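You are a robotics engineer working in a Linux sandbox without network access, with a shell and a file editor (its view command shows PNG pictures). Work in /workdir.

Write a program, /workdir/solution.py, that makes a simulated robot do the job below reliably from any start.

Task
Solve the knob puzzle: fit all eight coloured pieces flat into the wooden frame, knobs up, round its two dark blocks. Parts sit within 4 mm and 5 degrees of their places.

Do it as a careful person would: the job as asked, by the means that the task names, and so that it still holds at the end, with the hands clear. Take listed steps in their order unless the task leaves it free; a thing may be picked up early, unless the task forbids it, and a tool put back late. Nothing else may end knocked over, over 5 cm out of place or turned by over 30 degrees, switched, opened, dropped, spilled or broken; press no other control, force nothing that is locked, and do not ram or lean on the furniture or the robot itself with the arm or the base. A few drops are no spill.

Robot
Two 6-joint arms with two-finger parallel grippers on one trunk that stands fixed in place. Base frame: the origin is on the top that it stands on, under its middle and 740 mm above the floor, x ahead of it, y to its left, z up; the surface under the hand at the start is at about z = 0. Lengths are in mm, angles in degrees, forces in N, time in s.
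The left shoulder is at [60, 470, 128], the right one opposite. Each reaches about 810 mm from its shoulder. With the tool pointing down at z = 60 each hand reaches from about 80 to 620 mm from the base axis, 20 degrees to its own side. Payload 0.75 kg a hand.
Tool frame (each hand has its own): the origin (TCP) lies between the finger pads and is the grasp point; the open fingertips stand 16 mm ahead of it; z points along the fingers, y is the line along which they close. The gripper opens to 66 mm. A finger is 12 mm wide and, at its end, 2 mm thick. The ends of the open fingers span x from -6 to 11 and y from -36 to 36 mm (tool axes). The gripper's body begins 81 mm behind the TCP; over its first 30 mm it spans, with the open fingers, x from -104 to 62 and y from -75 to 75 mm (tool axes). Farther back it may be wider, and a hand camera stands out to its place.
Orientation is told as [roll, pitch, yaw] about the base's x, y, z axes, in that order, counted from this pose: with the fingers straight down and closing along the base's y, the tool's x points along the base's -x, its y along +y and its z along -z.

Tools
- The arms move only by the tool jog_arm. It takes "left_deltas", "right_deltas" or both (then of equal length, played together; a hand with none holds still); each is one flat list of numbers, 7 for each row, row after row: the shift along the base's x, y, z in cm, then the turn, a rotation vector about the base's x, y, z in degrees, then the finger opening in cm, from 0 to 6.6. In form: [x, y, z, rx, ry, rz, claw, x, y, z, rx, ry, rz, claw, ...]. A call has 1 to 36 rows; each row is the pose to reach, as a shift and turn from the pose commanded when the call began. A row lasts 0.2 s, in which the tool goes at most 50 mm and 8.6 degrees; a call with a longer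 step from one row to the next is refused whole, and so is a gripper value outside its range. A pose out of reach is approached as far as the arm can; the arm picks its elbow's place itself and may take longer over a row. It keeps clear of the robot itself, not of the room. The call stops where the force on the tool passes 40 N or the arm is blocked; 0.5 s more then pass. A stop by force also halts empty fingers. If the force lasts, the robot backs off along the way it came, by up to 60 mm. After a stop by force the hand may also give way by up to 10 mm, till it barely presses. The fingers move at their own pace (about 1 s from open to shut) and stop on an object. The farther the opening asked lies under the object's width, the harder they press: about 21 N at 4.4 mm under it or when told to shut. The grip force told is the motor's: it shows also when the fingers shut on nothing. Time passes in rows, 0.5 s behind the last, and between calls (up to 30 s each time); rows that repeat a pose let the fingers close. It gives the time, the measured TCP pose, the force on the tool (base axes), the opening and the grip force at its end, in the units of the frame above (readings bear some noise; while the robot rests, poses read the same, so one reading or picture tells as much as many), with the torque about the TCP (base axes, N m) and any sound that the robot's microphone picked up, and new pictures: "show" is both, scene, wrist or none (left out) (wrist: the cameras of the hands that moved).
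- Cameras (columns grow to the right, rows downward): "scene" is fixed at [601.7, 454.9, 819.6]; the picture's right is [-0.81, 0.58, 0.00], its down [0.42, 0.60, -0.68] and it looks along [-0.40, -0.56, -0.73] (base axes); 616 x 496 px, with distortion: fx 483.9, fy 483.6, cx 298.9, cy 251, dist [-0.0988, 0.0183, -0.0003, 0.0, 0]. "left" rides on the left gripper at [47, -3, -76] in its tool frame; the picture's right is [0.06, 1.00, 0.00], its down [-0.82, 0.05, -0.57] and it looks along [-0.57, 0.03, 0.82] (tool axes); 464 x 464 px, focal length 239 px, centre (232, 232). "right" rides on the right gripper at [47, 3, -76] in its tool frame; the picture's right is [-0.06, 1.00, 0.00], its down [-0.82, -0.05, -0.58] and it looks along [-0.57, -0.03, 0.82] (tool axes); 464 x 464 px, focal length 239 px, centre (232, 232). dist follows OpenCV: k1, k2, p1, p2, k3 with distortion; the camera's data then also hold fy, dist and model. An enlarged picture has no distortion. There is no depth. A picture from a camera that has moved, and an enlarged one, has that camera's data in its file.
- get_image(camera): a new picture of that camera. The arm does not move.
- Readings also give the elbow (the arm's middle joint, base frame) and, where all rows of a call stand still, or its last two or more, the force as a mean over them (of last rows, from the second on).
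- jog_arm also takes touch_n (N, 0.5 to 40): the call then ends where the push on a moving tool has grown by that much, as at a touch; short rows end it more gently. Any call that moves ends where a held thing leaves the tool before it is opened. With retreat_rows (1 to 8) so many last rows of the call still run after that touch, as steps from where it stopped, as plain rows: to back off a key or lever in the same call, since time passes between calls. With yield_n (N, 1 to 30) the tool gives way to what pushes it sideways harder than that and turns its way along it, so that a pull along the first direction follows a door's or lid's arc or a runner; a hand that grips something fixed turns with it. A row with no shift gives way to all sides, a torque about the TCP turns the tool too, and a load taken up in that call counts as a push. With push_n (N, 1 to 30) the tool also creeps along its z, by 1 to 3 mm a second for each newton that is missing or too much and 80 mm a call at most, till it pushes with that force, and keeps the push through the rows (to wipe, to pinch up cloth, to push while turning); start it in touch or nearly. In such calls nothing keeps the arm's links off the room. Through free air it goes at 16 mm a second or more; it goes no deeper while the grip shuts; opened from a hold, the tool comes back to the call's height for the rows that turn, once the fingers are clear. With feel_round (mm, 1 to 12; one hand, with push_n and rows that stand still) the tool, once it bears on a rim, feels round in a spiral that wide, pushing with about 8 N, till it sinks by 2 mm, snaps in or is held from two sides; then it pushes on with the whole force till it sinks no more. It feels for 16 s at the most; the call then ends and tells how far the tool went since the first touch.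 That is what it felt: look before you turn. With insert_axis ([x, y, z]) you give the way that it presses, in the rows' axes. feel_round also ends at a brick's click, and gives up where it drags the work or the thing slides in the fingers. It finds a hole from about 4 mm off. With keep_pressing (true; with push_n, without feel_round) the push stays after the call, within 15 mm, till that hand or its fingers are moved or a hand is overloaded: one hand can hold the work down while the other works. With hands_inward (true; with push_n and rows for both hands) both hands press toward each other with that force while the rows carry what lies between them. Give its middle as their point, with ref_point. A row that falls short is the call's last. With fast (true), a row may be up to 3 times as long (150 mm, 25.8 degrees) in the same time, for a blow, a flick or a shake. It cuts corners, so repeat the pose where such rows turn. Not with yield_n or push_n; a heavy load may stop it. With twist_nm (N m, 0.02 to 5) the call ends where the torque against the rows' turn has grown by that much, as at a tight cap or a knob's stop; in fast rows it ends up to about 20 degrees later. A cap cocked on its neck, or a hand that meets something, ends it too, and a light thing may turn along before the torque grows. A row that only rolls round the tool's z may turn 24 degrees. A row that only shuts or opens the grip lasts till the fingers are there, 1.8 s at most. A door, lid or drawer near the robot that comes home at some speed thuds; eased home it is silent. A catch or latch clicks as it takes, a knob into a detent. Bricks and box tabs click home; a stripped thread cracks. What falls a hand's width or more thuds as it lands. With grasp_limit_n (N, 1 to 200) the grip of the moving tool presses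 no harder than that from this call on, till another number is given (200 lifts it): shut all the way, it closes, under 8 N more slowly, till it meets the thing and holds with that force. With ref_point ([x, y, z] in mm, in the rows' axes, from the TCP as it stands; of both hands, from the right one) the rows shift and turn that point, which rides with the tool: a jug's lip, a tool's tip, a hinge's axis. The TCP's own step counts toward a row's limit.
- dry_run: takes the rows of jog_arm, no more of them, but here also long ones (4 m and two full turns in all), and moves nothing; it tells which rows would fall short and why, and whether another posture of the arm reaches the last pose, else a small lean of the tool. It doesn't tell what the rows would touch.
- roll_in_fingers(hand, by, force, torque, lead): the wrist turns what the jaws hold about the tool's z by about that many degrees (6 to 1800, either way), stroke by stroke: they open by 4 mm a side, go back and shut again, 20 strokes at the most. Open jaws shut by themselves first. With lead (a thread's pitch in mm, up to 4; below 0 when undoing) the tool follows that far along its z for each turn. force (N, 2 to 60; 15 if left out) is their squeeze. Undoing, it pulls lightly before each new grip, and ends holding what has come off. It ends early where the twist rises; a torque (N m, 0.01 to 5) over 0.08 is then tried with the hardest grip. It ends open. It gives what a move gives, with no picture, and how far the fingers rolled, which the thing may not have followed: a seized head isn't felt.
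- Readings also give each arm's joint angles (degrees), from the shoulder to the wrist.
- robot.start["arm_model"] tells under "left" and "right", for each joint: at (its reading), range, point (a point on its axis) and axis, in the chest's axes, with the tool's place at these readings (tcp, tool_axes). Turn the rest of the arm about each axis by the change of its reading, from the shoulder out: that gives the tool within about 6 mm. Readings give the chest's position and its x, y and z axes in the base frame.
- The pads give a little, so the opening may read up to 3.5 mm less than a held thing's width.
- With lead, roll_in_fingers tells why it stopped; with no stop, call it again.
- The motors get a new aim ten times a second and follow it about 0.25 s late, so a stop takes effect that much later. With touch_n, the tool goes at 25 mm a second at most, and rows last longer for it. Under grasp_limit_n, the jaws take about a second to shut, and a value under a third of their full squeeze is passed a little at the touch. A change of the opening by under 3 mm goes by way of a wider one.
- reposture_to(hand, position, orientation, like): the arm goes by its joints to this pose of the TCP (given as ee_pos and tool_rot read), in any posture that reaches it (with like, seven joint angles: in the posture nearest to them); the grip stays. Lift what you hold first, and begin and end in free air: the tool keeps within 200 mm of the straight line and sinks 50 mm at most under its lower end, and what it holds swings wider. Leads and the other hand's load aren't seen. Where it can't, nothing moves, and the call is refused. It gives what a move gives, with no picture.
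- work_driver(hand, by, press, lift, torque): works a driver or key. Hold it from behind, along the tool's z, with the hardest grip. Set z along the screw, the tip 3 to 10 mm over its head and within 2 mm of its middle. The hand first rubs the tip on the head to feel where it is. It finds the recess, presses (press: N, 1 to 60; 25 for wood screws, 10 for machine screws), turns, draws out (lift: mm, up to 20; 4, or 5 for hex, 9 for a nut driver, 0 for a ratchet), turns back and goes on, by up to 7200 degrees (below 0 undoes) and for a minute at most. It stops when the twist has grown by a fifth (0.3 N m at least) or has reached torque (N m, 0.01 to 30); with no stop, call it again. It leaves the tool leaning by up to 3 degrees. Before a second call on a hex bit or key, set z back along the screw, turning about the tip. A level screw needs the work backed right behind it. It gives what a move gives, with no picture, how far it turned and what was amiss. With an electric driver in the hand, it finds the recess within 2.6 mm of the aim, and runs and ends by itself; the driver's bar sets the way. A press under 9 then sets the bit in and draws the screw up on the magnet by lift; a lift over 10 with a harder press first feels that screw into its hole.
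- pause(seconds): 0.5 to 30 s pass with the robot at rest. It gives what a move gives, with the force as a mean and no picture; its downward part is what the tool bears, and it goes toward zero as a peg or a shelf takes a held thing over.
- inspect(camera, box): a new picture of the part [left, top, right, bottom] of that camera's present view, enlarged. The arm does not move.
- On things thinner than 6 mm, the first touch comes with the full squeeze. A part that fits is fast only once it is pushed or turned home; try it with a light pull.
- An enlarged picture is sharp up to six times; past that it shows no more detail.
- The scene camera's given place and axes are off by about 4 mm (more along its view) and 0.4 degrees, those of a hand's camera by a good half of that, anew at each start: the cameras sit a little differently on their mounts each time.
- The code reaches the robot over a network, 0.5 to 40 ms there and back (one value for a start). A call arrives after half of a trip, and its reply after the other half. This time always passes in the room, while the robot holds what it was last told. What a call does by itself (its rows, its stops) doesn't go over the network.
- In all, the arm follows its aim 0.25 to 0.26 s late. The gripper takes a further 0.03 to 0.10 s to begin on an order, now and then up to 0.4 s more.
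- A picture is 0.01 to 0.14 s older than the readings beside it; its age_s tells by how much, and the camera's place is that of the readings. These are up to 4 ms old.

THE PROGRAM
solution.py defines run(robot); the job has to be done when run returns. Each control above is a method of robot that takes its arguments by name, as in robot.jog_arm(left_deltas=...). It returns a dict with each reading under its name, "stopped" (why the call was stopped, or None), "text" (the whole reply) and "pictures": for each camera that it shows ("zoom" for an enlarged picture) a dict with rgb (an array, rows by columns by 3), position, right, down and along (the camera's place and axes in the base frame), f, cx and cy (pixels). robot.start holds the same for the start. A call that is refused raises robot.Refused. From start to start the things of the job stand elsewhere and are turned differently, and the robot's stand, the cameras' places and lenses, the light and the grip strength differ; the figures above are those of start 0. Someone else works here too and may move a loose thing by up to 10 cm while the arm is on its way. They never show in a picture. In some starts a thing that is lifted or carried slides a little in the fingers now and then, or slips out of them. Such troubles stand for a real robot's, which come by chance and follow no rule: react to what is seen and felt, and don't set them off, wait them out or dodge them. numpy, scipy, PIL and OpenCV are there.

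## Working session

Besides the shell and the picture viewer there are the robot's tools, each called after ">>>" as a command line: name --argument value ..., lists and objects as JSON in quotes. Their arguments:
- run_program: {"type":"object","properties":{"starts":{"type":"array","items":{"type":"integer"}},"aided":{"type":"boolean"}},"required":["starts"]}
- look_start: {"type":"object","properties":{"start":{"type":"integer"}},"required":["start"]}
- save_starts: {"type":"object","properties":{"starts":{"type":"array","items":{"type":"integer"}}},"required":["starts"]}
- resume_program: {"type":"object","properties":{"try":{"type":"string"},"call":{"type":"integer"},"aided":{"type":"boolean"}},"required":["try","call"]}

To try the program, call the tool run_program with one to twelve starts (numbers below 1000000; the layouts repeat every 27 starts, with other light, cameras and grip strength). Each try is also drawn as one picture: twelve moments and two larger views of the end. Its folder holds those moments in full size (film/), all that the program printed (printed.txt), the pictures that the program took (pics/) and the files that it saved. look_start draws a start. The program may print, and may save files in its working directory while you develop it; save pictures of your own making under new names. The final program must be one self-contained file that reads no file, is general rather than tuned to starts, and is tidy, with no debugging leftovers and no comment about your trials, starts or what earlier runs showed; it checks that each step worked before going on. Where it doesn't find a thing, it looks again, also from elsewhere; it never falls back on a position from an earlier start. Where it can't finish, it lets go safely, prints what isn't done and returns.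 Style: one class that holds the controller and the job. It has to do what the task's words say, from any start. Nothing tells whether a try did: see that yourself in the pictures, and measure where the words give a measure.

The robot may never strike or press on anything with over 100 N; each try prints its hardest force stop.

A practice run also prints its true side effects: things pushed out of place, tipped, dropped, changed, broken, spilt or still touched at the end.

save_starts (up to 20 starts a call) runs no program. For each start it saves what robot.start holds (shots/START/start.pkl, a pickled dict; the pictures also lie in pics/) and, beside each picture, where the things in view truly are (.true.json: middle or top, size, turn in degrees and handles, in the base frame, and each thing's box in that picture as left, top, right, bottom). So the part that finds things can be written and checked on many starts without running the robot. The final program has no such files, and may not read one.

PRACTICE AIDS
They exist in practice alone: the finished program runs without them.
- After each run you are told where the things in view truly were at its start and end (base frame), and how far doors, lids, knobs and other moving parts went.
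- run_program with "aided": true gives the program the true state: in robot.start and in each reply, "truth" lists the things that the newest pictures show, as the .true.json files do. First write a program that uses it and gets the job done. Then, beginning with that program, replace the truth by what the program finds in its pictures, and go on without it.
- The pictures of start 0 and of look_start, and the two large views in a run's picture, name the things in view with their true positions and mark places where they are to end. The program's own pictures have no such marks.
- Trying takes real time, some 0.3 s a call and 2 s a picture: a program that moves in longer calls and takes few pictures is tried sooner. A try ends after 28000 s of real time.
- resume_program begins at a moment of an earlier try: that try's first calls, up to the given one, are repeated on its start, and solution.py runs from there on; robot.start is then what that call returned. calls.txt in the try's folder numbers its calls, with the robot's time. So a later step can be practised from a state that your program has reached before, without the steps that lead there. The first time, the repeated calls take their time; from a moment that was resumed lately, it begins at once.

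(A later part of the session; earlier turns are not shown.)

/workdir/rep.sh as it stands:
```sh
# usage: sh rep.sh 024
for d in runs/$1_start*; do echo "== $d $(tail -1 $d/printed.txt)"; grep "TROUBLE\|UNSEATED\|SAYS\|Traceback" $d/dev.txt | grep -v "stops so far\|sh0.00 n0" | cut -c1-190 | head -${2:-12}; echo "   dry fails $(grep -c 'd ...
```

>>> run_program --starts '[228,229,234,238,239,240]' --aided true

```text
start 228: the program ran to its end; ended at 1069 s after 853 calls; force stops 0; side effects: none; picture: runs/032_start228/film.png
truly, at the start (base frame, mm): wooden puzzle frame middle [334.0, -268.0, 9.0], turned 19.0 degrees; red puzzle piece middle [324.0, 40.0, 16.0], turned 142.0 degrees; blue puzzle piece middle [511.0, -308.0, 16.0], turned 126.0 degrees; yellow puzzle piece middle [227.0, -437.0, 16.0], turned -165.0 degrees; green puzzle piece middle [626.0, -94.0, 16.0], turned -99.0 degrees; orange puzzle piece middle [121.0, -289.0, 16.0], turned -115.0 degrees; pink puzzle piece middle [416.0, -12.0, 16.0], turned -31.0 degrees; purple puzzle piece middle [443.0, -436.0, 16.0], turned -36.0 degrees; white puzzle piece middle [497.0, -177.0, 16.0], turned -53.0 degrees; brown capacitor middle [361.0, 211.0, 29.0], turned -90.0 degrees; green terminal block middle [413.0, 213.0, 20.0], turned -90.0 degrees; yellow fuse middle [361.0, 247.0, 19.0], turned -90.0 degrees; green terminal block middle [413.0, 255.0, 20.0], turned -90.0 degrees; pink parts holder middle [385.0, 255.0, 8.0], turned -90.0 degrees; blue fuse middle [361.0, 275.0, 19.0], turned -90.0 degrees; red fuse middle [361.0, 303.0, 19.0], turned -90.0 degrees
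truly, at the end (base frame, mm): wooden puzzle frame middle [335.0, -268.0, 9.0], turned 19.0 degrees; red puzzle piece middle [386.0, -293.0, 26.0], turned 19.0 degrees; blue puzzle piece middle [338.0, -245.0, 26.0], turned 19.0 degrees; yellow puzzle piece middle [372.0, -222.0, 26.0], turned 19.0 degrees; green puzzle piece middle [320.0, -316.0, 26.0], turned 19.0 degrees; orange puzzle piece middle [306.0, -246.0, 26.0], turned 19.0 degrees; pink puzzle piece middle [376.0, -263.0, 26.0], turned 19.0 degrees; purple puzzle piece middle [281.0, -265.0, 26.0], turned 19.0 degrees; white puzzle piece middle [319.0, -284.0, 26.0], turned 19.0 degrees; red fuse middle [361.0, 303.0, 19.0], turned -90.0 degrees; blue fuse middle [361.0, 275.0, 19.0], turned -90.0 degrees; yellow fuse middle [361.0, 247.0, 19.0], turned -90.0 degrees; green terminal block middle [413.0, 297.0, 20.0], turned -90.0 degrees; brown capacitor middle [361.0, 211.0, 29.0], turned -90.0 degrees; pink parts holder middle [385.0, 255.0, 8.0], turned -90.0 degrees; green terminal block middle [413.0, 255.0, 20.0], turned -90.0 degrees
All eight pieces are seated.
seated 8 calls 853

start 229: the program ran to its end; ended at 1910 s after 1362 calls; force stops 0; side effects: none; picture: runs/032_start229/film.png
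truly, at the start (base frame, mm): wooden puzzle frame middle [355.0, -295.0, 9.0], turned -87.0 degrees; red puzzle piece middle [280.0, -129.0, 16.0], turned 156.0 degrees; blue puzzle piece middle [532.0, -313.0, 16.0], turned 163.0 degrees; yellow puzzle piece middle [500.0, -217.0, 16.0], turned 40.0 degrees; green puzzle piece middle [212.0, 57.0, 16.0], turned -103.0 degrees; orange puzzle piece middle [119.0, -181.0, 16.0], turned -124.0 degrees; pink puzzle piece middle [390.0, -18.0, 16.0], turned -68.0 degrees; purple puzzle piece middle [407.0, -498.0, 16.0], turned 155.0 degrees; white puzzle piece middle [492.0, -128.0, 16.0], turned 168.0 degrees; brown capacitor middle [361.0, 211.0, 29.0], turned -90.0 degrees; green terminal block middle [413.0, 213.0, 20.0], turned -90.0 degrees; yellow fuse middle [361.0, 247.0, 19.0], turned -90.0 degrees; blue fuse middle [361.0, 275.0, 19.0], turned -90.0 degrees; pink parts holder middle [385.0, 255.0, 8.0], turned -90.0 degrees; red fuse middle [361.0, 303.0, 19.0], turned -90.0 degrees; green terminal block middle [413.0, 297.0, 20.0], turned -90.0 degrees
truly, at the end (base frame, mm): wooden puzzle frame middle [356.0, -294.0, 9.0], turned -87.0 degrees; red puzzle piece middle [318.0, -336.0, 26.0], turned -87.0 degrees; blue puzzle piece middle [377.0, -304.0, 26.0], turned -87.0 degrees; yellow puzzle piece middle [389.0, -343.0, 26.0], turned -87.0 degrees; green puzzle piece middle [314.0, -266.0, 26.0], turned -87.0 degrees; orange puzzle piece middle [385.0, -273.0, 26.0], turned -87.0 degrees; pink puzzle piece middle [349.0, -335.0, 26.0], turned -87.0 degrees; purple puzzle piece middle [391.0, -224.0, 30.0], turned 72.0 degrees; white puzzle piece middle [346.0, -274.0, 26.0], turned -87.0 degrees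; red fuse middle [361.0, 303.0, 19.0], turned -90.0 degrees; blue fuse middle [361.0, 275.0, 19.0], turned -90.0 degrees; yellow fuse middle [361.0, 247.0, 19.0], turned -90.0 degrees; green terminal block middle [413.0, 297.0, 20.0], turned -90.0 degrees; brown capacitor middle [361.0, 211.0, 29.0], turned -90.0 degrees; pink parts holder middle [385.0, 255.0, 8.0], turned -90.0 degrees; green terminal block middle [413.0, 213.0, 20.0], turned -90.0 degrees
Not done: seating purple.
seated 7 calls 1362

start 234: the program ran to its end; ended at 1147 s after 902 calls; force stops 0; side effects: none; picture: runs/032_start234/film.png
truly, at the start (base frame, mm): wooden puzzle frame middle [367.0, -206.0, 9.0], turned -164.0 degrees; red puzzle piece middle [148.0, 98.0, 16.0], turned -71.0 degrees; blue puzzle piece middle [400.0, -402.0, 16.0], turned -26.0 degrees; yellow puzzle piece middle [149.0, -244.0, 16.0], turned 83.0 degrees; green puzzle piece middle [224.0, -107.0, 16.0], turned -84.0 degrees; orange puzzle piece middle [260.0, -489.0, 16.0], turned -41.0 degrees; pink puzzle piece middle [143.0, -98.0, 16.0], turned -31.0 degrees; purple puzzle piece middle [221.0, -360.0, 16.0], turned -59.0 degrees; white puzzle piece middle [333.0, 33.0, 16.0], turned -163.0 degrees; control board leaflet middle [514.0, 490.0, 133.0], turned -90.0 degrees; green terminal block middle [313.0, 297.0, 20.0], turned -90.0 degrees; purple stepper driver middle [315.0, 649.0, 12.0], turned -180.0 degrees; green terminal block middle [313.0, 255.0, 20.0], turned -90.0 degrees; blue fuse middle [261.0, 275.0, 19.0], turned -90.0 degrees; pink parts holder middle [285.0, 255.0, 8.0], turned -90.0 degrees; yellow fuse middle [261.0, 247.0, 19.0], turned -90.0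 degrees
truly, at the end (base frame, mm): wooden puzzle frame middle [368.0, -206.0, 9.0], turned -164.0 degrees; red puzzle piece middle [318.0, -177.0, 26.0], turned -164.0 degrees; blue puzzle piece middle [364.0, -228.0, 26.0], turned -164.0 degrees; yellow puzzle piece middle [328.0, -247.0, 26.0], turned -164.0 degrees; green puzzle piece middle [386.0, -158.0, 26.0], turned -164.0 degrees; orange puzzle piece middle [395.0, -229.0, 26.0], turned -164.0 degrees; pink puzzle piece middle [327.0, -207.0, 26.0], turned -164.0 degrees; purple puzzle piece middle [422.0, -211.0, 26.0], turned -164.0 degrees; white puzzle piece middle [385.0, -190.0, 26.0], turned -164.0 degrees; blue fuse middle [261.0, 275.0, 19.0], turned -90.0 degrees; yellow fuse middle [261.0, 247.0, 19.0], turned -90.0 degrees; green terminal block middle [313.0, 255.0, 20.0], turned -90.0 degrees; pink parts holder middle [285.0, 255.0, 8.0], turned -90.0 degrees; brown capacitor middle [261.0, 211.0, 29.0], turned -90.0 degrees; green terminal block middle [313.0, 213.0, 20.0], turned -90.0 degrees; control board leaflet middle [514.0, 490.0, 133.0], turned -90.0 degrees
All eight pieces are seated.
seated 8 calls 902

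start 238: the program ran to its end; ended at 995 s after 714 calls; force stops 0; side effects: none; picture: runs/032_start238/film.png
truly, at the start (base frame, mm): wooden puzzle frame middle [379.0, -219.0, 9.0], turned 176.0 degrees; red puzzle piece middle [500.0, 121.0, 16.0], turned -172.0 degrees; blue puzzle piece middle [219.0, -369.0, 16.0], turned -69.0 degrees; yellow puzzle piece middle [560.0, -96.0, 16.0], turned 171.0 degrees; green puzzle piece middle [189.0, 41.0, 16.0], turned 87.0 degrees; orange puzzle piece middle [628.0, -325.0, 16.0], turned 84.0 degrees; pink puzzle piece middle [336.0, 3.0, 16.0], turned -46.0 degrees; purple puzzle piece middle [214.0, -185.0, 16.0], turned 129.0 degrees; white puzzle piece middle [608.0, 8.0, 16.0], turned -49.0 degrees; brown capacitor middle [361.0, 211.0, 29.0], turned -90.0 degrees; green terminal block middle [413.0, 213.0, 20.0], turned -90.0 degrees; yellow fuse middle [361.0, 247.0, 19.0], turned -90.0 degrees; green terminal block middle [413.0, 255.0, 20.0], turned -90.0 degrees; pink parts holder middle [385.0, 255.0, 8.0], turned -90.0 degrees; blue fuse middle [361.0, 275.0, 19.0], turned -90.0 degrees; red fuse middle [361.0, 303.0, 19.0], turned -90.0 degrees
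truly, at the end (base frame, mm): wooden puzzle frame middle [379.0, -218.0, 9.0], turned 177.0 degrees; red puzzle piece middle [341.0, -176.0, 26.0], turned 177.0 degrees; blue puzzle piece middle [368.0, -238.0, 26.0], turned 177.0 degrees; yellow puzzle piece middle [328.0, -245.0, 26.0], turned 177.0 degrees; green puzzle piece middle [411.0, -180.0, 26.0], turned 176.0 degrees; orange puzzle piece middle [397.0, -250.0, 26.0], turned 177.0 degrees; pink puzzle piece middle [340.0, -205.0, 26.0], turned 177.0 degrees; purple puzzle piece middle [428.0, -241.0, 26.0], turned 176.0 degrees; white puzzle piece middle [400.0, -210.0, 26.0], turned 176.0 degrees; red fuse middle [361.0, 303.0, 19.0], turned -90.0 degrees; blue fuse middle [361.0, 275.0, 19.0], turned -90.0 degrees; yellow fuse middle [361.0, 247.0, 19.0], turned -90.0 degrees; green terminal block middle [413.0, 297.0, 20.0], turned -90.0 degrees; brown capacitor middle [361.0, 211.0, 29.0], turned -90.0 degrees; pink parts holder middle [385.0, 255.0, 8.0], turned -90.0 degrees; green terminal block middle [413.0, 255.0, 20.0], turned -90.0 degrees
All eight pieces are seated.
seated 8 calls 714

start 239: the program ran to its end; ended at 959 s after 698 calls; force stops 0; side effects: none; picture: runs/032_start239/film.png
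truly, at the start (base frame, mm): wooden puzzle frame middle [285.0, -198.0, 9.0], turned 171.0 degrees; red puzzle piece middle [405.0, 86.0, 16.0], turned -72.0 degrees; blue puzzle piece middle [121.0, -254.0, 16.0], turned -159.0 degrees; yellow puzzle piece middle [287.0, -371.0, 16.0], turned -5.0 degrees; green puzzle piece middle [165.0, -61.0, 16.0], turned -165.0 degrees; orange puzzle piece middle [224.0, -468.0, 16.0], turned 45.0 degrees; pink puzzle piece middle [169.0, 95.0, 16.0], turned -96.0 degrees; purple puzzle piece middle [417.0, -394.0, 16.0], turned 124.0 degrees; white puzzle piece middle [464.0, -131.0, 16.0], turned -104.0 degrees; brown capacitor middle [261.0, 211.0, 29.0], turned -90.0 degrees; green terminal block middle [313.0, 213.0, 20.0], turned -90.0 degrees; yellow fuse middle [261.0, 247.0, 19.0], turned -90.0 degrees; green terminal block middle [313.0, 255.0, 20.0], turned -90.0 degrees; pink parts holder middle [285.0, 255.0, 8.0], turned -90.0 degrees; blue fuse middle [261.0, 275.0, 19.0], turned -90.0 degrees; green terminal block middle [313.0, 297.0, 20.0], turned -90.0 degrees
truly, at the end (base frame, mm): wooden puzzle frame middle [285.0, -198.0, 9.0], turned 172.0 degrees; red puzzle piece middle [252.0, -152.0, 26.0], turned 172.0 degrees; blue puzzle piece middle [273.0, -216.0, 26.0], turned 171.0 degrees; yellow puzzle piece middle [232.0, -220.0, 26.0], turned 171.0 degrees; green puzzle piece middle [322.0, -162.0, 26.0], turned 172.0 degrees; orange puzzle piece middle [301.0, -230.0, 26.0], turned 171.0 degrees; pink puzzle piece middle [248.0, -181.0, 26.0], turned 171.0 degrees; purple puzzle piece middle [333.0, -224.0, 26.0], turned 172.0 degrees; white puzzle piece middle [307.0, -190.0, 26.0], turned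 171.0 degrees; red fuse middle [261.0, 303.0, 19.0], turned -90.0 degrees; blue fuse middle [261.0, 275.0, 19.0], turned -90.0 degrees; green terminal block middle [313.0, 297.0, 20.0], turned -90.0 degrees; yellow fuse middle [261.0, 247.0, 19.0], turned -90.0 degrees; green terminal block middle [313.0, 255.0, 20.0], turned -90.0 degrees; pink parts holder middle [285.0, 255.0, 8.0], turned -90.0 degrees; brown capacitor middle [261.0, 211.0, 29.0], turned -90.0 degrees
All eight pieces are seated.
seated 8 calls 698

start 240: the program ran to its end; ended at 836 s after 660 calls; force stops 0; side effects: none; picture: runs/032_start240/film.png
truly, at the start (base frame, mm): wooden puzzle frame middle [388.0, -200.0, 9.0], turned -90.0 degrees; red puzzle piece middle [232.0, -152.0, 16.0], turned -137.0 degrees; blue puzzle piece middle [231.0, -402.0, 16.0], turned 145.0 degrees; yellow puzzle piece middle [438.0, -342.0, 16.0], turned 85.0 degrees; green puzzle piece middle [246.0, 18.0, 16.0], turned 19.0 degrees; orange puzzle piece middle [525.0, -366.0, 16.0], turned -4.0 degrees; pink puzzle piece middle [556.0, -257.0, 16.0], turned -158.0 degrees; purple puzzle piece middle [303.0, -506.0, 16.0], turned 166.0 degrees; white puzzle piece middle [530.0, -150.0, 16.0], turned -57.0 degrees; control board leaflet middle [614.0, 490.0, 133.0], turned -90.0 degrees; red fuse middle [361.0, 303.0, 19.0], turned -90.0 degrees; green terminal block middle [413.0, 297.0, 20.0], turned -90.0 degrees; purple stepper driver middle [415.0, 649.0, 12.0], turned -180.0 degrees; green terminal block middle [413.0, 255.0, 20.0], turned -90.0 degrees; black relay middle [335.0, 680.0, 18.0], turned -96.0 degrees; pink parts holder middle [385.0, 255.0, 8.0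], turned -90.0 degrees
truly, at the end (base frame, mm): wooden puzzle frame middle [388.0, -200.0, 9.0], turned -90.0 degrees; red puzzle piece middle [348.0, -240.0, 26.0], turned -91.0 degrees; blue puzzle piece middle [408.0, -210.0, 26.0], turned -90.0 degrees; yellow puzzle piece middle [417.0, -250.0, 26.0], turned -90.0 degrees; green puzzle piece middle [348.0, -169.0, 26.0], turned -91.0 degrees; orange puzzle piece middle [419.0, -180.0, 26.0], turned -90.0 degrees; pink puzzle piece middle [378.0, -240.0, 26.0], turned -90.0 degrees; purple puzzle piece middle [409.0, -149.0, 26.0], turned -90.0 degrees; white puzzle piece middle [378.0, -179.0, 26.0], turned -91.0 degrees; red fuse middle [361.0, 303.0, 19.0], turned -90.0 degrees; green terminal block middle [413.0, 297.0, 20.0], turned -90.0 degrees; brown capacitor middle [361.0, 211.0, 29.0], turned -90.0 degrees; pink parts holder middle [385.0, 255.0, 8.0], turned -90.0 degrees; green terminal block middle [413.0, 255.0, 20.0], turned -90.0 degrees; green terminal block middle [413.0, 213.0, 20.0], turned -90.0 degrees; black relay middle [335.0, 680.0, 18.0], turned -96.0 degrees
All eight pieces are seated.
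seated 8 calls 660
```

```bash
cd /workdir; ls; sh rep.sh 032 2>&1 | head -80
```

```text
KEEP
__pycache__
a.txt
b.txt
build.sh
col.py
dev.py
dev.txt
e1.py
ed.py
fallen.pkl
kin.py
main.py
mont.py
off.py
pics
plot.py
probe_base.py
probe_cap.py
probe_motion.py
puz.py
rect.py
rep.sh
runs
sab.py
seg.sh
shots
solution.py
src
start0
stub_dev.py
stub_sab.py
survey.py
t1.py
t10.py
t11.py
t12.py
t13.py
t14.py
t15.py
t16.py
t17.py
t18.py
t19.py
t2.py
t20.py
t21.py
t22.py
t23.py
t24.py
t25.py
t26.py
t27.py
t28.py
t29.py
t3.py
t30.py
t31.py
t32.py
t33.py
t34.py
t35.py
t4.py
t5.py
t6.py
t7.py
t8.py
t9.py
v1.py
v2.py
v3.py
v4.py
vis.py
walls.py
xlib.py
== runs/032_start228 seated 8 calls 853
 142 TROUBLE RuntimeError('the blue piece was lost from sight')
 292 TROUBLE RuntimeError('it was dropped')
 327     UNSEATED purple [1.5 -1.3 -0.0 y0.4 t0.0] sh0.11 n21 sc2 aside2.2 free [2.3 -4.1 0.9 y0.5 t2.4] up0.9 2.09 TRUE[ 275.4 -278.9   10. ] z10 t29
 520 TROUBLE RuntimeError('it was dropped')
 548     UNSEATED red [-2.3 0.0 -0.0 y1.2 t0.0] sh0.21 n28 sc6 aside2.8 free [-0.8 2.4 0.3 y1.5 t9.0] up3.4 2.45 TRUE[ 381.7 -285.3   22. ] z10 t13
   dry fails 0, lowers 9, spots 0
== runs/032_start229 seated 7 calls 1362
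 182 TROUBLE RuntimeError('it was dropped')
 210     UNSEATED blue [-0.1 -0.1 -0.0 y0.1 t0.0] sh0.04 n7 sc0 aside0.1 free [-5.1 -1.3 2.4 y1.1 t2.8] up4.5 19.79 TRUE[ 396.5 -286.5  -87. ] z10 t10
 366 TROUBLE RuntimeError('it was dropped')
 393     UNSEATED purple [0.4 0.5 -0.0 y0.2 t0.0] sh0.27 n37 sc8 aside0.7 free [-0.6 0.1 -3.8 y0.5 t2.8] up-1.9 1.40 TRUE[ 362.5 -239.5   87. ] z-3 t127
 403 TROUBLE RuntimeError('the purple piece lies upside down')
 426     UNSEATED purple [0.5 0.6 -0.0 y0.2 t0.0] sh0.25 n34 sc7 aside0.8 free [-0.6 0.2 -3.7 y0.7 t3.1] up-1.6 1.52 TRUE[ 362.5 -239.5   87. ] z-3 t127
 436 TROUBLE RuntimeError('the purple piece lies upside down')
 459     UNSEATED purple [0.3 0.6 -0.0 y0.4 t0.0] sh0.25 n34 sc7 aside0.8 free [-0.3 0.4 -3.6 y0.7 t3.2] up-1.4 1.48 TRUE[ 362.5 -239.5   87. ] z-3 t127
 469 TROUBLE RuntimeError('the purple piece lies upside down')
 492     UNSEATED purple [0.1 0.1 -0.0 y0.5 t0.0] sh0.26 n36 sc8 aside0.5 free [-0.3 0.2 -3.1 y1.2 t4.1] up-0.3 1.52 TRUE[ 362.5 -239.5   87. ] z-3 t127
 502 TROUBLE RuntimeError('the purple piece lies upside down')
 525     UNSEATED purple [0.4 0.5 -0.0 y0.3 t0.0] sh0.27 n37 sc8 aside0.8 free [-0.6 0.5 -4.0 y0.6 t3.0] up-1.9 1.34 TRUE[ 362.5 -239.5   87. ] z-3 t127
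   dry fails 0, lowers 13, spots 2
== runs/032_start234 seated 8 calls 902
  76 TROUBLE RuntimeError('the red piece was lost from sight')
 466 TROUBLE RuntimeError('it was dropped')
 496     UNSEATED red [-1.5 -0.3 0.0 y0.1 t0.0] sh0.20 n37 sc7 aside1.6 free [-1.9 -0.2 0.0 y-0.2 t1.4] up0.5 0.93 TRUE[ 62.   36.8 -89. ] z0 t0
 496     UNSEATED white [0.1 -0.3 0.0 y-0.3 t0.0] sh0.01 n1 sc0 aside0.5 free [0.1 -0.4 0.0 y-0.3 t0.0] up0.0 0.93 TRUE[ 352.1   38.8 -163. ] z0 t0
 629     UNSEATED red [-1.5 -0.4 0.0 y0.1 t0.0] sh0.18 n34 sc6 aside1.6 free [-1.8 -0.3 0.7 y0.1 t1.7] up1.4 0.90 TRUE[ 62.   36.8 -89. ] z0 t0
 695 TROUBLE RuntimeError('it was dropped')
 721     UNSEATED red [-1.6 -0.3 0.0 y-0.0 t0.0] sh0.18 n34 sc6 aside1.6 free [-2.0 -0.2 0.2 y-0.1 t0.1] up0.2 0.11 TRUE[ 62.   36.8 -89. ] z0 t0
 721     UNSEATED green [-0.0 2.8 0.0 y-0.7 t0.0] sh0.08 n10 sc1 aside3.3 free [0.0 3.0 0.0 y-0.7 t0.1] up0.0 0.91 TRUE[ 338.8 -141.9 -165. ] z18 t6
   dry fails 6, lowers 8, spots 0
== runs/032_start238 seated 8 calls 714
 460 TROUBLE RuntimeError('it was dropped')
 486     UNSEATED orange [-0.3 0.4 0.0 y-1.2 t0.0] sh0.10 n17 sc2 aside1.2 free [-1.4 -0.1 -0.8 y-2.9 t2.0] up0.6 1.48 TRUE[ 402. -246.  180.] z10 t17
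 486     UNSEATED purple [0.5 -0.3 0.0 y-0.0 t0.0] sh0.68 n96 sc64 aside0.6 free [0.3 -0.4 -0.1 y0.4 t1.4] up0.5 1.00 TRUE[ 437.5 -251.5  177. ] z10 t0
 619 TROUBLE RuntimeError('it was dropped')
 644     UNSEATED white [0.2 -2.6 0.0 y0.4 t0.0] sh0.21 n33 sc6 aside2.6 free [1.0 -5.1 3.1 y0.2 t5.0] up4.9 4.11 TRUE[ 412.  -215.2  162. ] z-11 t58
   dry fails 0, lowers 10, spots 2
== runs/032_start239 seated 8 calls 698
 225 TROUBLE RuntimeError('the purple piece was lost from sight')
 339 TROUBLE RuntimeError('it was dropped')
 366     UNSEATED green [-0.3 1.7 0.0 y-0.4 t0.0] sh0.09 n14 sc1 aside2.0 free [-0.6 2.4 0.9 y0.0 t1.0] up0.9 1.36 TRUE[ 315.7 -171.6  171. ] z18 t5
 527 TROUBLE RuntimeError('it was dropped')
 552     UNSEATED pink [0.2 0.4 0.0 y0.2 t0.0] sh0.02 n4 sc0 aside0.5 free [1.8 2.1 0.4 y0.2 t0.8] up0.5 3.77 TRUE[ 221. -177. -157.] z22 t0
   dry fails 0, lowers 8, spots 0
== runs/032_start240 seated 8 calls 660
 120 TROUBLE RuntimeError('it was dropped')
 149     UNSEATED pink [0.0 2.3 0.0 y-0.5 t0.0] sh0.04 n7 sc0 aside2.4 free [1.0 7.1 1.6 y2.2 t4.2] up3.0 48.15 TRUE[ 388. -248.  -85.] z10 t13
 312 TROUBLE RuntimeError('it was dropped')
 341     UNSEATED yellow [-0.9 -0.3 0.0 y0.5 t0.0] sh0.45 n56 sc24 aside1.1 free [-1.0 -0.6 0.9 y0.4 t0.7] up1.0 1.07 TRUE[ 417.2 -239.   -91. ] z10 t0
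   dry fails 0, lowers 8, spots 0
```

```bash
cd /workdir; wc main.py; sed -n 1,420p main.py
```

```text
 1331  8542 73251 main.py
"""Fit the eight pieces of a knob puzzle into their wooden frame.

Lengths are in mm, angles in degrees, and poses are 4 x 4 matrices in the base frame.
A piece's origin lies in its underside below the knob, the frame's in the middle of its underside.
"""
import itertools
from operator import itemgetter
from types import SimpleNamespace

import cv2
import numpy as np
from numpy.linalg import inv, norm
from scipy.spatial.transform import Rotation

# The only tiling of the frame, seen from above. Capitals mark the cells that carry a knob.
TILING = """
    purple orange ORANGE orange blue   yellow yellow
    PURPLE purple orange blue   blue   YELLOW yellow
    purple white  orange BLUE   pink   pink   yellow
    purple WHITE  white  blue   block  PINK   pink
    green  block  white  white  red    pink   red
    green  green  GREEN  green  red    RED    red
"""
PIECES = ("red", "pink", "yellow", "blue", "orange", "purple", "white", "green")
CELL = 20.0
PIECE_HALF, PIECE_TOP, BEVEL = 9.5, 12.0, 1.5
KNOB_RADIUS, KNOB_TOP = 6.5, 32.0
FRAME_OUTER, FRAME_INNER = (85.7, 75.7), (70.6, 60.6)
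FRAME_FLOOR, FRAME_TOP, BLOCK_HALF = 10.0, 18.0, 9.6
SEATED_TOP = FRAME_FLOOR + PIECE_TOP

# Hue, hue tolerance, least and greatest saturation, with the table's colour taken as grey.
TINTS = {
    "red": (2.4, 9, 0.45, 2), "orange": (20, 6, 0.63, 2), "yellow": (43, 7, 0.6, 2),
    "green": (123, 35, 0.22, 2), "blue": (214, 25, 0.25, 2), "purple": (276, 25, 0.22, 2),
    "pink": (343, 10, 0.35, 2), "frame": (29.5, 8, 0.28, 0.66),
}

SHOULDERS = {"left": np.array([60.0, 470.0, 128.0]), "right": np.array([60.0, -470.0, 128.0])}
OTHER = {"left": "right", "right": "left"}
UPPER_ARM, FOREARM, HAND_LENGTH, ELBOW_BEND = 305.9, 300.0, 200.0, 11.2
JOINT_LOW = np.array([-110, -95, 10, -100, 12, -173])
JOINT_HIGH = np.array([110, 66, 172, 100, 122, 173])
TOOL_DOWN = np.diag([-1.0, 1.0, -1.0, 1.0])
PAD_X, TIP_Z, TIP_CORNER = 3.0, 16.0, (7.9, 0.5)
WIDE, NARROW, SHUT = 6.6, 3.2, 0.0

# Outermost points of the gripper's body with its two cameras and of the open fingers, in tool axes.
HAND_POINTS = np.array([(x, side * y, z) for side in (-1, 1) for x, y, z in (
    (18, 75, -80), (-18, 75, -80), (18, 75, -104), (-18, 75, -104), (56, 15, -66), (64, 15, -85),
    (-60, 20, -110), (-100, 26, -96), (-118, 26, -120), (-100, 26, -145), (30, 32, -200), (-30, 32, -200))])
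FINGER_POINTS = np.array([(x, side * y, z) for side in (-1, 0, 1)
                          for x, y, z in ((4, 42, 14), (26, 59, -44), (-26, 59, -44))])
UPPER_ARM_POINTS = np.array([(-15, -35, 305), (-15, 35, 305)])

HAND_ZOOM = (82, 0, 382, 300)
OVERLOOKS = ((25, -50, -172), (25, 50, -172))
GRASP_YAWS, GRASP_LEANS = range(0, 360, 12), (0, 8, -8, 15, -15, 22, -22, 29, -29, 36, -36, 42, -42)

# Heights of a piece's underside over the table and over the frame's floor, and of the empty tool.
CARRY_HEIGHT, APPROACH, HOVER, TRAVEL_HEIGHT = 56.0, 48.0, 14.5, 105.0
PARKING = {"left": (240.0, 380.0, 240.0), "right": (300.0, -400.0, 260.0)}
ROUNDS = 30
LOOKOUTS = (("right", 200, -150), ("left", 250, 110), ("right", 400, -300),
            ("right", 260, -410), ("left", 400, 60), ("right", 140, -260))
FIRST = itemgetter(0)


def pose(position=(0, 0, 0), turn=(0, 0, 0)):
    """The pose with this position and this rotation vector."""
    result = np.eye(4)
    result[:3, :3] = cv2.Rodrigues(np.radians(np.array(turn, float)))[0]
    result[:3, 3] = position
    return result


def lying(x, y, yaw, z=0.0):
    return pose((x, y, z), (0, 0, yaw))


def raised(place, height):
    return pose((0, 0, height)) @ place


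def turned(place, turn, about):
    """The pose after a turn about a point, both in the base frame."""
    return pose(about, turn) @ pose(-np.asarray(about, float)) @ place


def apply(place, points):
    return np.asarray(points, float) @ place[:3, :3].T + place[:3, 3]


def turn_of(place):
    return Rotation.from_matrix(place[:3, :3]).as_rotvec(degrees=True)


def yaw_of(place):
    return np.degrees(np.arctan2(place[1, 0] - place[0, 1], place[0, 0] + place[1, 1]))


def tilt_of(place):
    return np.degrees(np.arccos(np.clip(place[2, 2], -1, 1)))


def levelled(place):
    return lying(*place[:2, 3], yaw_of(place), place[2, 3])


def wrap(angle):
    return (angle + 180) % 360 - 180


def ramp(value):
    """A soft step from 0 to 1 round zero."""
    return np.clip(value + 0.5, 0, 1)


class KnobPuzzle:
    """The arms' controller, the vision and the job. A step that fails raises RuntimeError."""

    def __init__(self, robot):
        self.robot = robot
        self.arms = {hand: self.new_arm(hand) for hand in SHOULDERS}
        self.read(robot.start)
        for hand, arm in self.arms.items():
            arm.aim = self.forward(hand, arm.joints + self.lead(hand, arm.joints, 0))
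        self.models = {name: self.piece_model(name) for name in PIECES}
        self.models["frame"] = self.frame_model()
        self.table_colours = {}
        self.walls = {}
        self.extent = np.array([480.0, 570.0, 0.0])
        self.tries = dict.fromkeys(PIECES, 0)
        self.setbacks = []
        self.last_seen = {}
        self.places = {}
        self.seated = {}
        self.confirmed = set()

    # ------------------------------------------------------------------ shapes

    @staticmethod
    def cells_of(word):
        """The middles, in the frame, of the tiling's cells that bear this word."""
        rows = [row.split() for row in TILING.strip().splitlines()]
        return [(CELL * (i - 3), CELL * (2.5 - j))
                for j, row in enumerate(rows) for i, entry in enumerate(row) if entry == word]

    @staticmethod
    def rectangle(middle, half, margin):
        """Points along the sides of a rectangle, short of its corners, and their outward normals."""
        points, normals = [], []
        for axis, sign in itertools.product((0, 1), (-1, 1)):
            normal, length = sign * np.eye(2)[axis], half[1 - axis] - margin
            for along in np.linspace(-length, length, int(length) + 1):
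                points.append(middle + half[axis] * normal + along * np.eye(2)[1 - axis])
                normals.append(normal)
        return np.array(points), np.array(normals)

    def piece_model(self, name):
        """A piece as cells, as boxes that block the view, as convex solids and as edges with their side's profile."""
        knob = self.cells_of(name.upper())[0]
        cells = np.array([knob] + self.cells_of(name)) - knob
        points, normals = [], []
        for cell in cells:
            point, normal = self.rectangle(cell, (PIECE_HALF, PIECE_HALF), 2.0)
            outer = norm((cell + CELL * normal)[:, None] - cells, axis=2).min(1) > 1
            points.append(point[outer])
            normals.append(normal[outer])
        boxes = [[(*(np.minimum(a, b) - PIECE_HALF), 0), (*(np.maximum(a, b) + PIECE_HALF), PIECE_TOP - BEVEL / 2)]
                 for a, b in itertools.combinations(cells, 2) if norm(a - b) < CELL + 1]
        profile = np.array([(0, 0), (0, PIECE_TOP - BEVEL), (-BEVEL, PIECE_TOP)])
        rim = KNOB_RADIUS * np.exp(1j * np.pi * np.arange(8) / 4)
        solids = [2 * list(itertools.product(*(np.transpose(box) + (0.5, -0.5)))) for box in boxes]
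        solids.append([(point.real, point.imag, z) for point in rim for z in (PIECE_TOP, KNOB_TOP)])
        return SimpleNamespace(
            cells=cells, boxes=np.array(boxes), solids=np.array(solids), knob=True, top=PIECE_TOP,
            slot=pose((*knob, FRAME_FLOOR)), middle=(cells.min(0) + cells.max(0)) / 2, radius=45.0,
            edges=[(name, np.vstack(points), np.vstack(normals), profile)])

    def frame_model(self):
        (ox, oy), (ix, iy), top = FRAME_OUTER, FRAME_INNER, FRAME_TOP - BEVEL / 2
        boxes = [[(-ox, -oy, 0), (-ix, oy, top)], [(ix, -oy, 0), (ox, oy, top)],
                 [(-ox, -oy, 0), (ox, -iy, top)], [(-ox, iy, 0), (ox, oy, top)]]
        edges = [("frame", *self.rectangle(np.zeros(2), FRAME_OUTER, 9),
                  np.array([(0, 0), (0, FRAME_TOP - 0.6), (-0.6, FRAME_TOP)]))]
        for cell in np.array(self.cells_of("block")):
            boxes.append([(*(cell - BLOCK_HALF), FRAME_FLOOR), (*(cell + BLOCK_HALF), top)])
            edges.append(("block", *self.rectangle(cell, (BLOCK_HALF, BLOCK_HALF), 2.5),
                          np.array([(0, FRAME_FLOOR), (0, FRAME_TOP - BEVEL), (-BEVEL, FRAME_TOP)])))
        return SimpleNamespace(boxes=np.array(boxes), knob=False, top=FRAME_TOP, edges=edges,
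                               middle=np.zeros(2), radius=112.0)

    # ------------------------------------------------------------------ arms

    @staticmethod
    def new_arm(hand):
        """An arm's state: lean and spin correct its readings, bias and drag its friction model."""
        side = 1 if hand == "right" else -1
        mount = pose((47, 2.8 * side, -76))
        mount[:3, :3] = Rotation.from_matrix(
            [[-0.06 * side, -0.817, -0.574], [0.998, -0.049 * side, -0.034 * side], [0, -0.575, 0.818]]).as_matrix()
        return SimpleNamespace(mount=mount, mount_samples=[], lean=np.zeros(3), spin=0.0, tilt_doubt=3.0,
                               bias=np.zeros(6), drag=np.zeros(6), claw=WIDE, parked=False,
                               held=None, grasp=None, grip=None, origin=None)

    @staticmethod
    def inverse(hand, tool):
        """The six joint angles at which the robot reads this tool pose."""
        x, y, z = tool[:3, 3] - HAND_LENGTH * tool[:3, 2] - SHOULDERS[hand]
        azimuth, out, span = np.arctan2(y, x), np.hypot(x, y), norm((x, y, z))
        upper = np.arctan2(z, out) + np.arccos(
            np.clip((UPPER_ARM ** 2 + span ** 2 - FOREARM ** 2) / (2 * UPPER_ARM * span), -1, 1))
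        fore = np.arctan2(z - UPPER_ARM * np.sin(upper), out - UPPER_ARM * np.cos(upper))
        forearm = pose(turn=(0, 0, np.degrees(azimuth))) @ pose(turn=(0, -np.degrees(fore), 0))
        wrist = (forearm.T @ tool @ pose(turn=(0, -90, 0)))[:3, :3]
        angles = np.degrees([azimuth, np.pi / 2 - upper, upper - fore, np.arctan2(wrist[1, 0], -wrist[2, 0]),
                             np.arccos(np.clip(wrist[0, 0], -1, 1)), np.arctan2(wrist[0, 1], wrist[0, 2])])
        return angles + (0, -ELBOW_BEND, ELBOW_BEND, 0, 0, 0)

    @staticmethod
    def forward(hand, joints):
        """The tool pose that the robot reads at these joint angles."""
        return (pose(SHOULDERS[hand], (0, 0, joints[0])) @ pose(turn=(0, joints[1] + ELBOW_BEND - 90, 0))
                @ pose((UPPER_ARM, 0, 0), (0, joints[2] - ELBOW_BEND, 0)) @ pose(turn=(joints[3], 0, 0))
                @ pose((FOREARM, 0, 0), (0, joints[4], 0)) @ pose(turn=(joints[5], 0, 0))
                @ pose((HAND_LENGTH, 0, 0), (0, 90, 0)))

    @staticmethod
    def heading(hand, position):
        """The direction from an arm's shoulder to a position."""
        return np.degrees(np.arctan2(*(position - SHOULDERS[hand])[1::-1]))

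    def tool_for(self, hand, joints):
        """The tool's true pose at these joint angles: the wrist leans and spins against its readings."""
        arm, tool = self.arms[hand], self.forward(hand, joints)
        lean = apply(lying(0, 0, self.heading(hand, tool[:3, 3])), arm.lean)
        return turned(tool, lean, tool[:3, 3]) @ lying(0, 0, arm.spin)

    def joints_for(self, hand, tool):
        arm = self.arms[hand]
        lean = apply(lying(0, 0, self.heading(hand, tool[:3, 3])), arm.lean)
        return self.inverse(hand, turned(tool, -lean, tool[:3, 3]) @ lying(0, 0, -arm.spin))

    def read(self, reply):
        for hand, arm in self.arms.items():
            if hand + "_ee_pos" in reply:
                tool = pose(reply[hand + "_ee_pos"])
                tool[:3, :3] = Rotation.from_euler("xyz", reply[hand + "_tool_rot"], degrees=True).as_matrix()
                arm.joints = self.inverse(hand, tool @ TOOL_DOWN)
                arm.opening, arm.angles = reply[hand + "_opening"], reply[hand + "_joint angles"]

    def tool(self, hand):
        return self.tool_for(hand, self.arms[hand].joints)

    def rows(self, hand, aims):
        """Commanded poses as the flat list that jog_arm takes."""
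        arm, rows, last = self.arms[hand], [], np.zeros(3)
        for aim in aims:
            turn = turn_of(aim @ inv(arm.aim))
            last = min(turn, turn * (1 - 360 / max(norm(turn), 1e-9)) if norm(last) > 90 else turn,
                       key=lambda option: norm(option - last))
            rows += [*(aim - arm.aim)[:3, 3] / 10, *last, arm.claw]
        return [float(value) for value in rows]

    def send(self, hand, aims):
        """Command these poses one after the other, in rows that are short enough."""
        arm, steps = self.arms[hand], []
        for start, end in zip([arm.aim] + aims, aims):
            shift, turn = (end - start)[:3, 3], turn_of(end @ inv(start))
            count = int(max(norm(shift) / 48, norm(turn) / 8.4)) + 1
            steps += [pose(shift * part) @ turned(start, turn * part, start[:3, 3])
                      for part in np.arange(1, count + 1) / count]
        while steps:
            count = 1
            while count < min(len(steps), 36) and norm(turn_of(steps[count] @ inv(arm.aim))) < 165:
                count += 1
            reply = self.robot.jog_arm(**{hand + "_deltas": self.rows(hand, steps[:count])})
            self.read(reply)
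            arm.aim, steps = steps[count - 1], steps[count:]
            if reply["stopped"] or "out of reach" in reply["text"]:
                arm.aim = self.forward(hand, arm.joints)
                raise RuntimeError(f"the {hand} arm was stopped: {reply['stopped'] or 'out of reach'}")

    def anchor(self, hand):
        """Command the present aim outright, so that the robot's aim and this program's agree."""
        arm = self.arms[hand]
        angles = Rotation.from_matrix((arm.aim @ TOOL_DOWN)[:3, :3]).as_euler("xyz", degrees=True)
        self.read(self.robot.reposture_to(hand=hand, position=arm.aim[:3, 3].tolist(), orientation=angles.tolist(),
                                          like=list(arm.angles)))
        arm.bias[:] = 0

    def lead(self, hand, joints, way):
        """How far the command must lead the joints to move them one way (1, -1) or to hold them (0)."""
        arm, stretch = self.arms[hand], np.sin(np.radians(joints[1] + ELBOW_BEND))
        sag = np.array([0, -0.68 - 0.72 * stretch, -0.6, 0, 0, 0])
        friction = np.array([0.27, 0.45 + 0.45 * max(stretch, 0), 0.38 - 0.16 * stretch, 0.1, 0.12, 0.23])
        return sag + arm.bias + way * friction * (1 + arm.drag)

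    def follow(self, hand, path, learn=True):
        """Lead the joints along a path against their friction, and learn from where they stop."""
        arm = self.arms[hand]
        ways = np.clip(np.diff(np.vstack([arm.joints, path]), axis=0) * len(path) / 0.05, -1, 1)
        aims = [self.forward(hand, joints + self.lead(hand, joints, way)) for joints, way in zip(path, ways)]
        goal, way = path[-1], ways[-1]
        rest, arm.parked = self.lead(hand, goal, 0), False
        self.send(hand, aims + aims[-1:] * 2 + [self.forward(hand, goal + rest)])
        if learn:
            miss = np.clip(goal - arm.joints, -0.6, 0.6)
            friction = (self.lead(hand, goal, 1) - rest) / (1 + arm.drag)
            arm.bias = np.clip(arm.bias + np.array([0.2, 0.45, 0.25, 0.15, 0.2, 0.2]) * miss, -0.7, 0.7)
            arm.drag = np.clip(arm.drag + 0.12 * miss * way / friction, -0.7, 1.5)

    def set_claw(self, hand, claw):
        arm = self.arms[hand]
        arm.claw = claw
        self.send(hand, [arm.aim] * 2)

    def leg(self, hand, start, end, step, arc=False):
        """Poses from start to end, straight or round the shoulder, turning as the wrist's range allows."""
        first, last = self.joints_for(hand, start), self.joints_for(hand, end)
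        spin = (last - first) @ (1, 0, 0, 0, 0, -1)
        spin += wrap(yaw_of(end @ inv(start)) - spin)
        swing = turn_of(pose(turn=(0, 0, -spin)) @ end @ inv(start))
        shift = (end - start)[:3, 3]
        count = int(1.5 * max(norm(shift) / step, np.hypot(spin, norm(swing)) / 7)) + 1
        a, b = (complex(*(place[:3, 3] - SHOULDERS[hand])[:2]) for place in (start, end))
        poses = []
        for part in (1 - np.cos(np.pi * np.arange(1, count + 1) / count)) / 2:
            place = pose(turn=(0, 0, spin * part)) @ pose(turn=swing * part) @ start
            place[:3, 3] = start[:3, 3] + shift * part
            if arc:
                point = a * (b / a) ** part
                place[:2, 3] = SHOULDERS[hand][:2] + (point.real, point.imag)
            poses.append(place)
        return poses

    def move(self, hand, goal, step=12.0, learn=True):
        """Go straight to a pose."""
        path = self.leg(hand, self.tool(hand), goal, step)
        self.follow(hand, [self.joints_for(hand, place) for place in path], learn)

    def error(self, hand, goal, point):
        """The shift of a point of the tool, and the turn, that are missing to the goal."""
        tool = self.tool(hand)
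        return np.r_[apply(goal, point) - apply(tool, point), turn_of(goal @ inv(tool))]

    def trim(self, hand, goal, point, learn=True):
        """Correct a small error with as few joints as will do, since each one that slips adds scatter."""
        joints, error = self.arms[hand].joints, self.error(hand, goal, point)
        for free, axes in (([3, 4, 5], [0, 1, 5]), ([1, 3, 4, 5], [0, 1, 2, 5])):
            nudges = np.eye(6)[free]
            effect = np.array([self.error(hand, self.tool_for(hand, joints + nudge), point) for nudge in nudges]).T
            change = np.linalg.solve(effect[axes], error[axes])
            left = error - effect @ change
            if abs(left[2]) < 1 and norm(left[3:5]) < 1.4 and abs(change).max() < 3:
                return self.follow(hand, [joints + np.where(abs(change) > 0.07, change, 0) @ nudges], learn)
        self.move(hand, goal, learn=learn)

    def settle(self, hand, goal, point, tolerance):
        """Bring a point of the tool to within about the tolerance of its goal, in plan and in yaw."""
        for trims, slack in enumerate(tolerance * np.linspace(1, 2, 10)):
            error = self.error(hand, goal, point)
            if norm(error[:2]) < slack and abs(error[5]) < slack and norm(error[2:5] / (1 + slack)) < 1:
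                return
            if trims > 1 and norm(error[:3]) > 5:
                raise RuntimeError(f"something is in the {hand} hand's way")
            self.trim(hand, goal, point)

    # ------------------------------------------------------------------ pictures

    def view(self, camera, box=None):
        """A new picture, or an enlarged part, with the camera's pose and with the table's colour made grey."""
        if camera in self.arms:
            self.read(self.robot.pause(seconds=0.5))
        if box is None:
            picture = self.robot.get_image(camera=camera)["pictures"][camera]
        else:
            picture = self.robot.inspect(camera=camera, box=[int(edge) for edge in box])["pictures"]["zoom"]
        return self.as_view(camera, picture)

    def as_view(self, camera, picture):
        image = np.array(picture["rgb"], np.float32)
        view = SimpleNamespace(camera=camera, size=np.array(image.shape[1::-1]), arm=self.arms.get(camera),
                               focal=np.array([picture["f"], picture.get("fy", picture["f"])]),
                               centre=np.array([picture["cx"], picture["cy"]]) - 0.5)
        if picture.get("dist") is not None:
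            lens = np.array([[view.focal[0], 0, view.centre[0]], [0, view.focal[1], view.centre[1]], [0, 0, 1]])
            image = cv2.undistort(image, lens, np.array(picture["dist"], float))
        if view.arm:
            view.pose, view.opening = self.tool(camera) @ view.arm.mount, view.arm.opening
        else:
            view.pose = pose(picture["position"])
            view.pose[:3, :3] = Rotation.from_matrix(
                np.array([picture["right"], picture["down"], picture["along"]], float).T).as_matrix()
        view.image = image
        if camera not in self.table_colours:
            colours, seen = self.from_above(view, np.arange(100, 620, 5), np.arange(-560, 150, 5), 0)
            colours = colours[seen & (colours.min(2) > 0.65 * colours.max(2))]
            bright = colours.sum(1) > 0.55 * np.percentile(colours.sum(1), 80)
            self.table_colours[camera] = np.median(colours[bright], axis=0)
        view.image = image / self.table_colours[camera]
        return view

    def zoom(self, view, place, model):
        """An enlarged picture of a thing that lies at about this place in the view."""
        ring = [(*(model.middle + (model.radius + 14) * np.array([np.cos(a), np.sin(a)])), model.top)
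                for a in np.arange(12) * np.pi / 6]
        pixels = self.project(view, apply(place, ring))
        low = np.clip(pixels.min(0), 0, view.size - 40)
        return self.view(view.camera, [*low, *np.clip(pixels.max(0), low + 40, view.size)])

    @staticmethod
    def project(view, points):
        local = apply(inv(view.pose), points)
        return local[:, :2] / np.maximum(local[:, 2:], 1) * view.focal + view.centre

    @staticmethod
    def at_fingertips(view, pixels):
        """Where the rays through these pixels cross the plane of the fingertips, in tool axes."""
```

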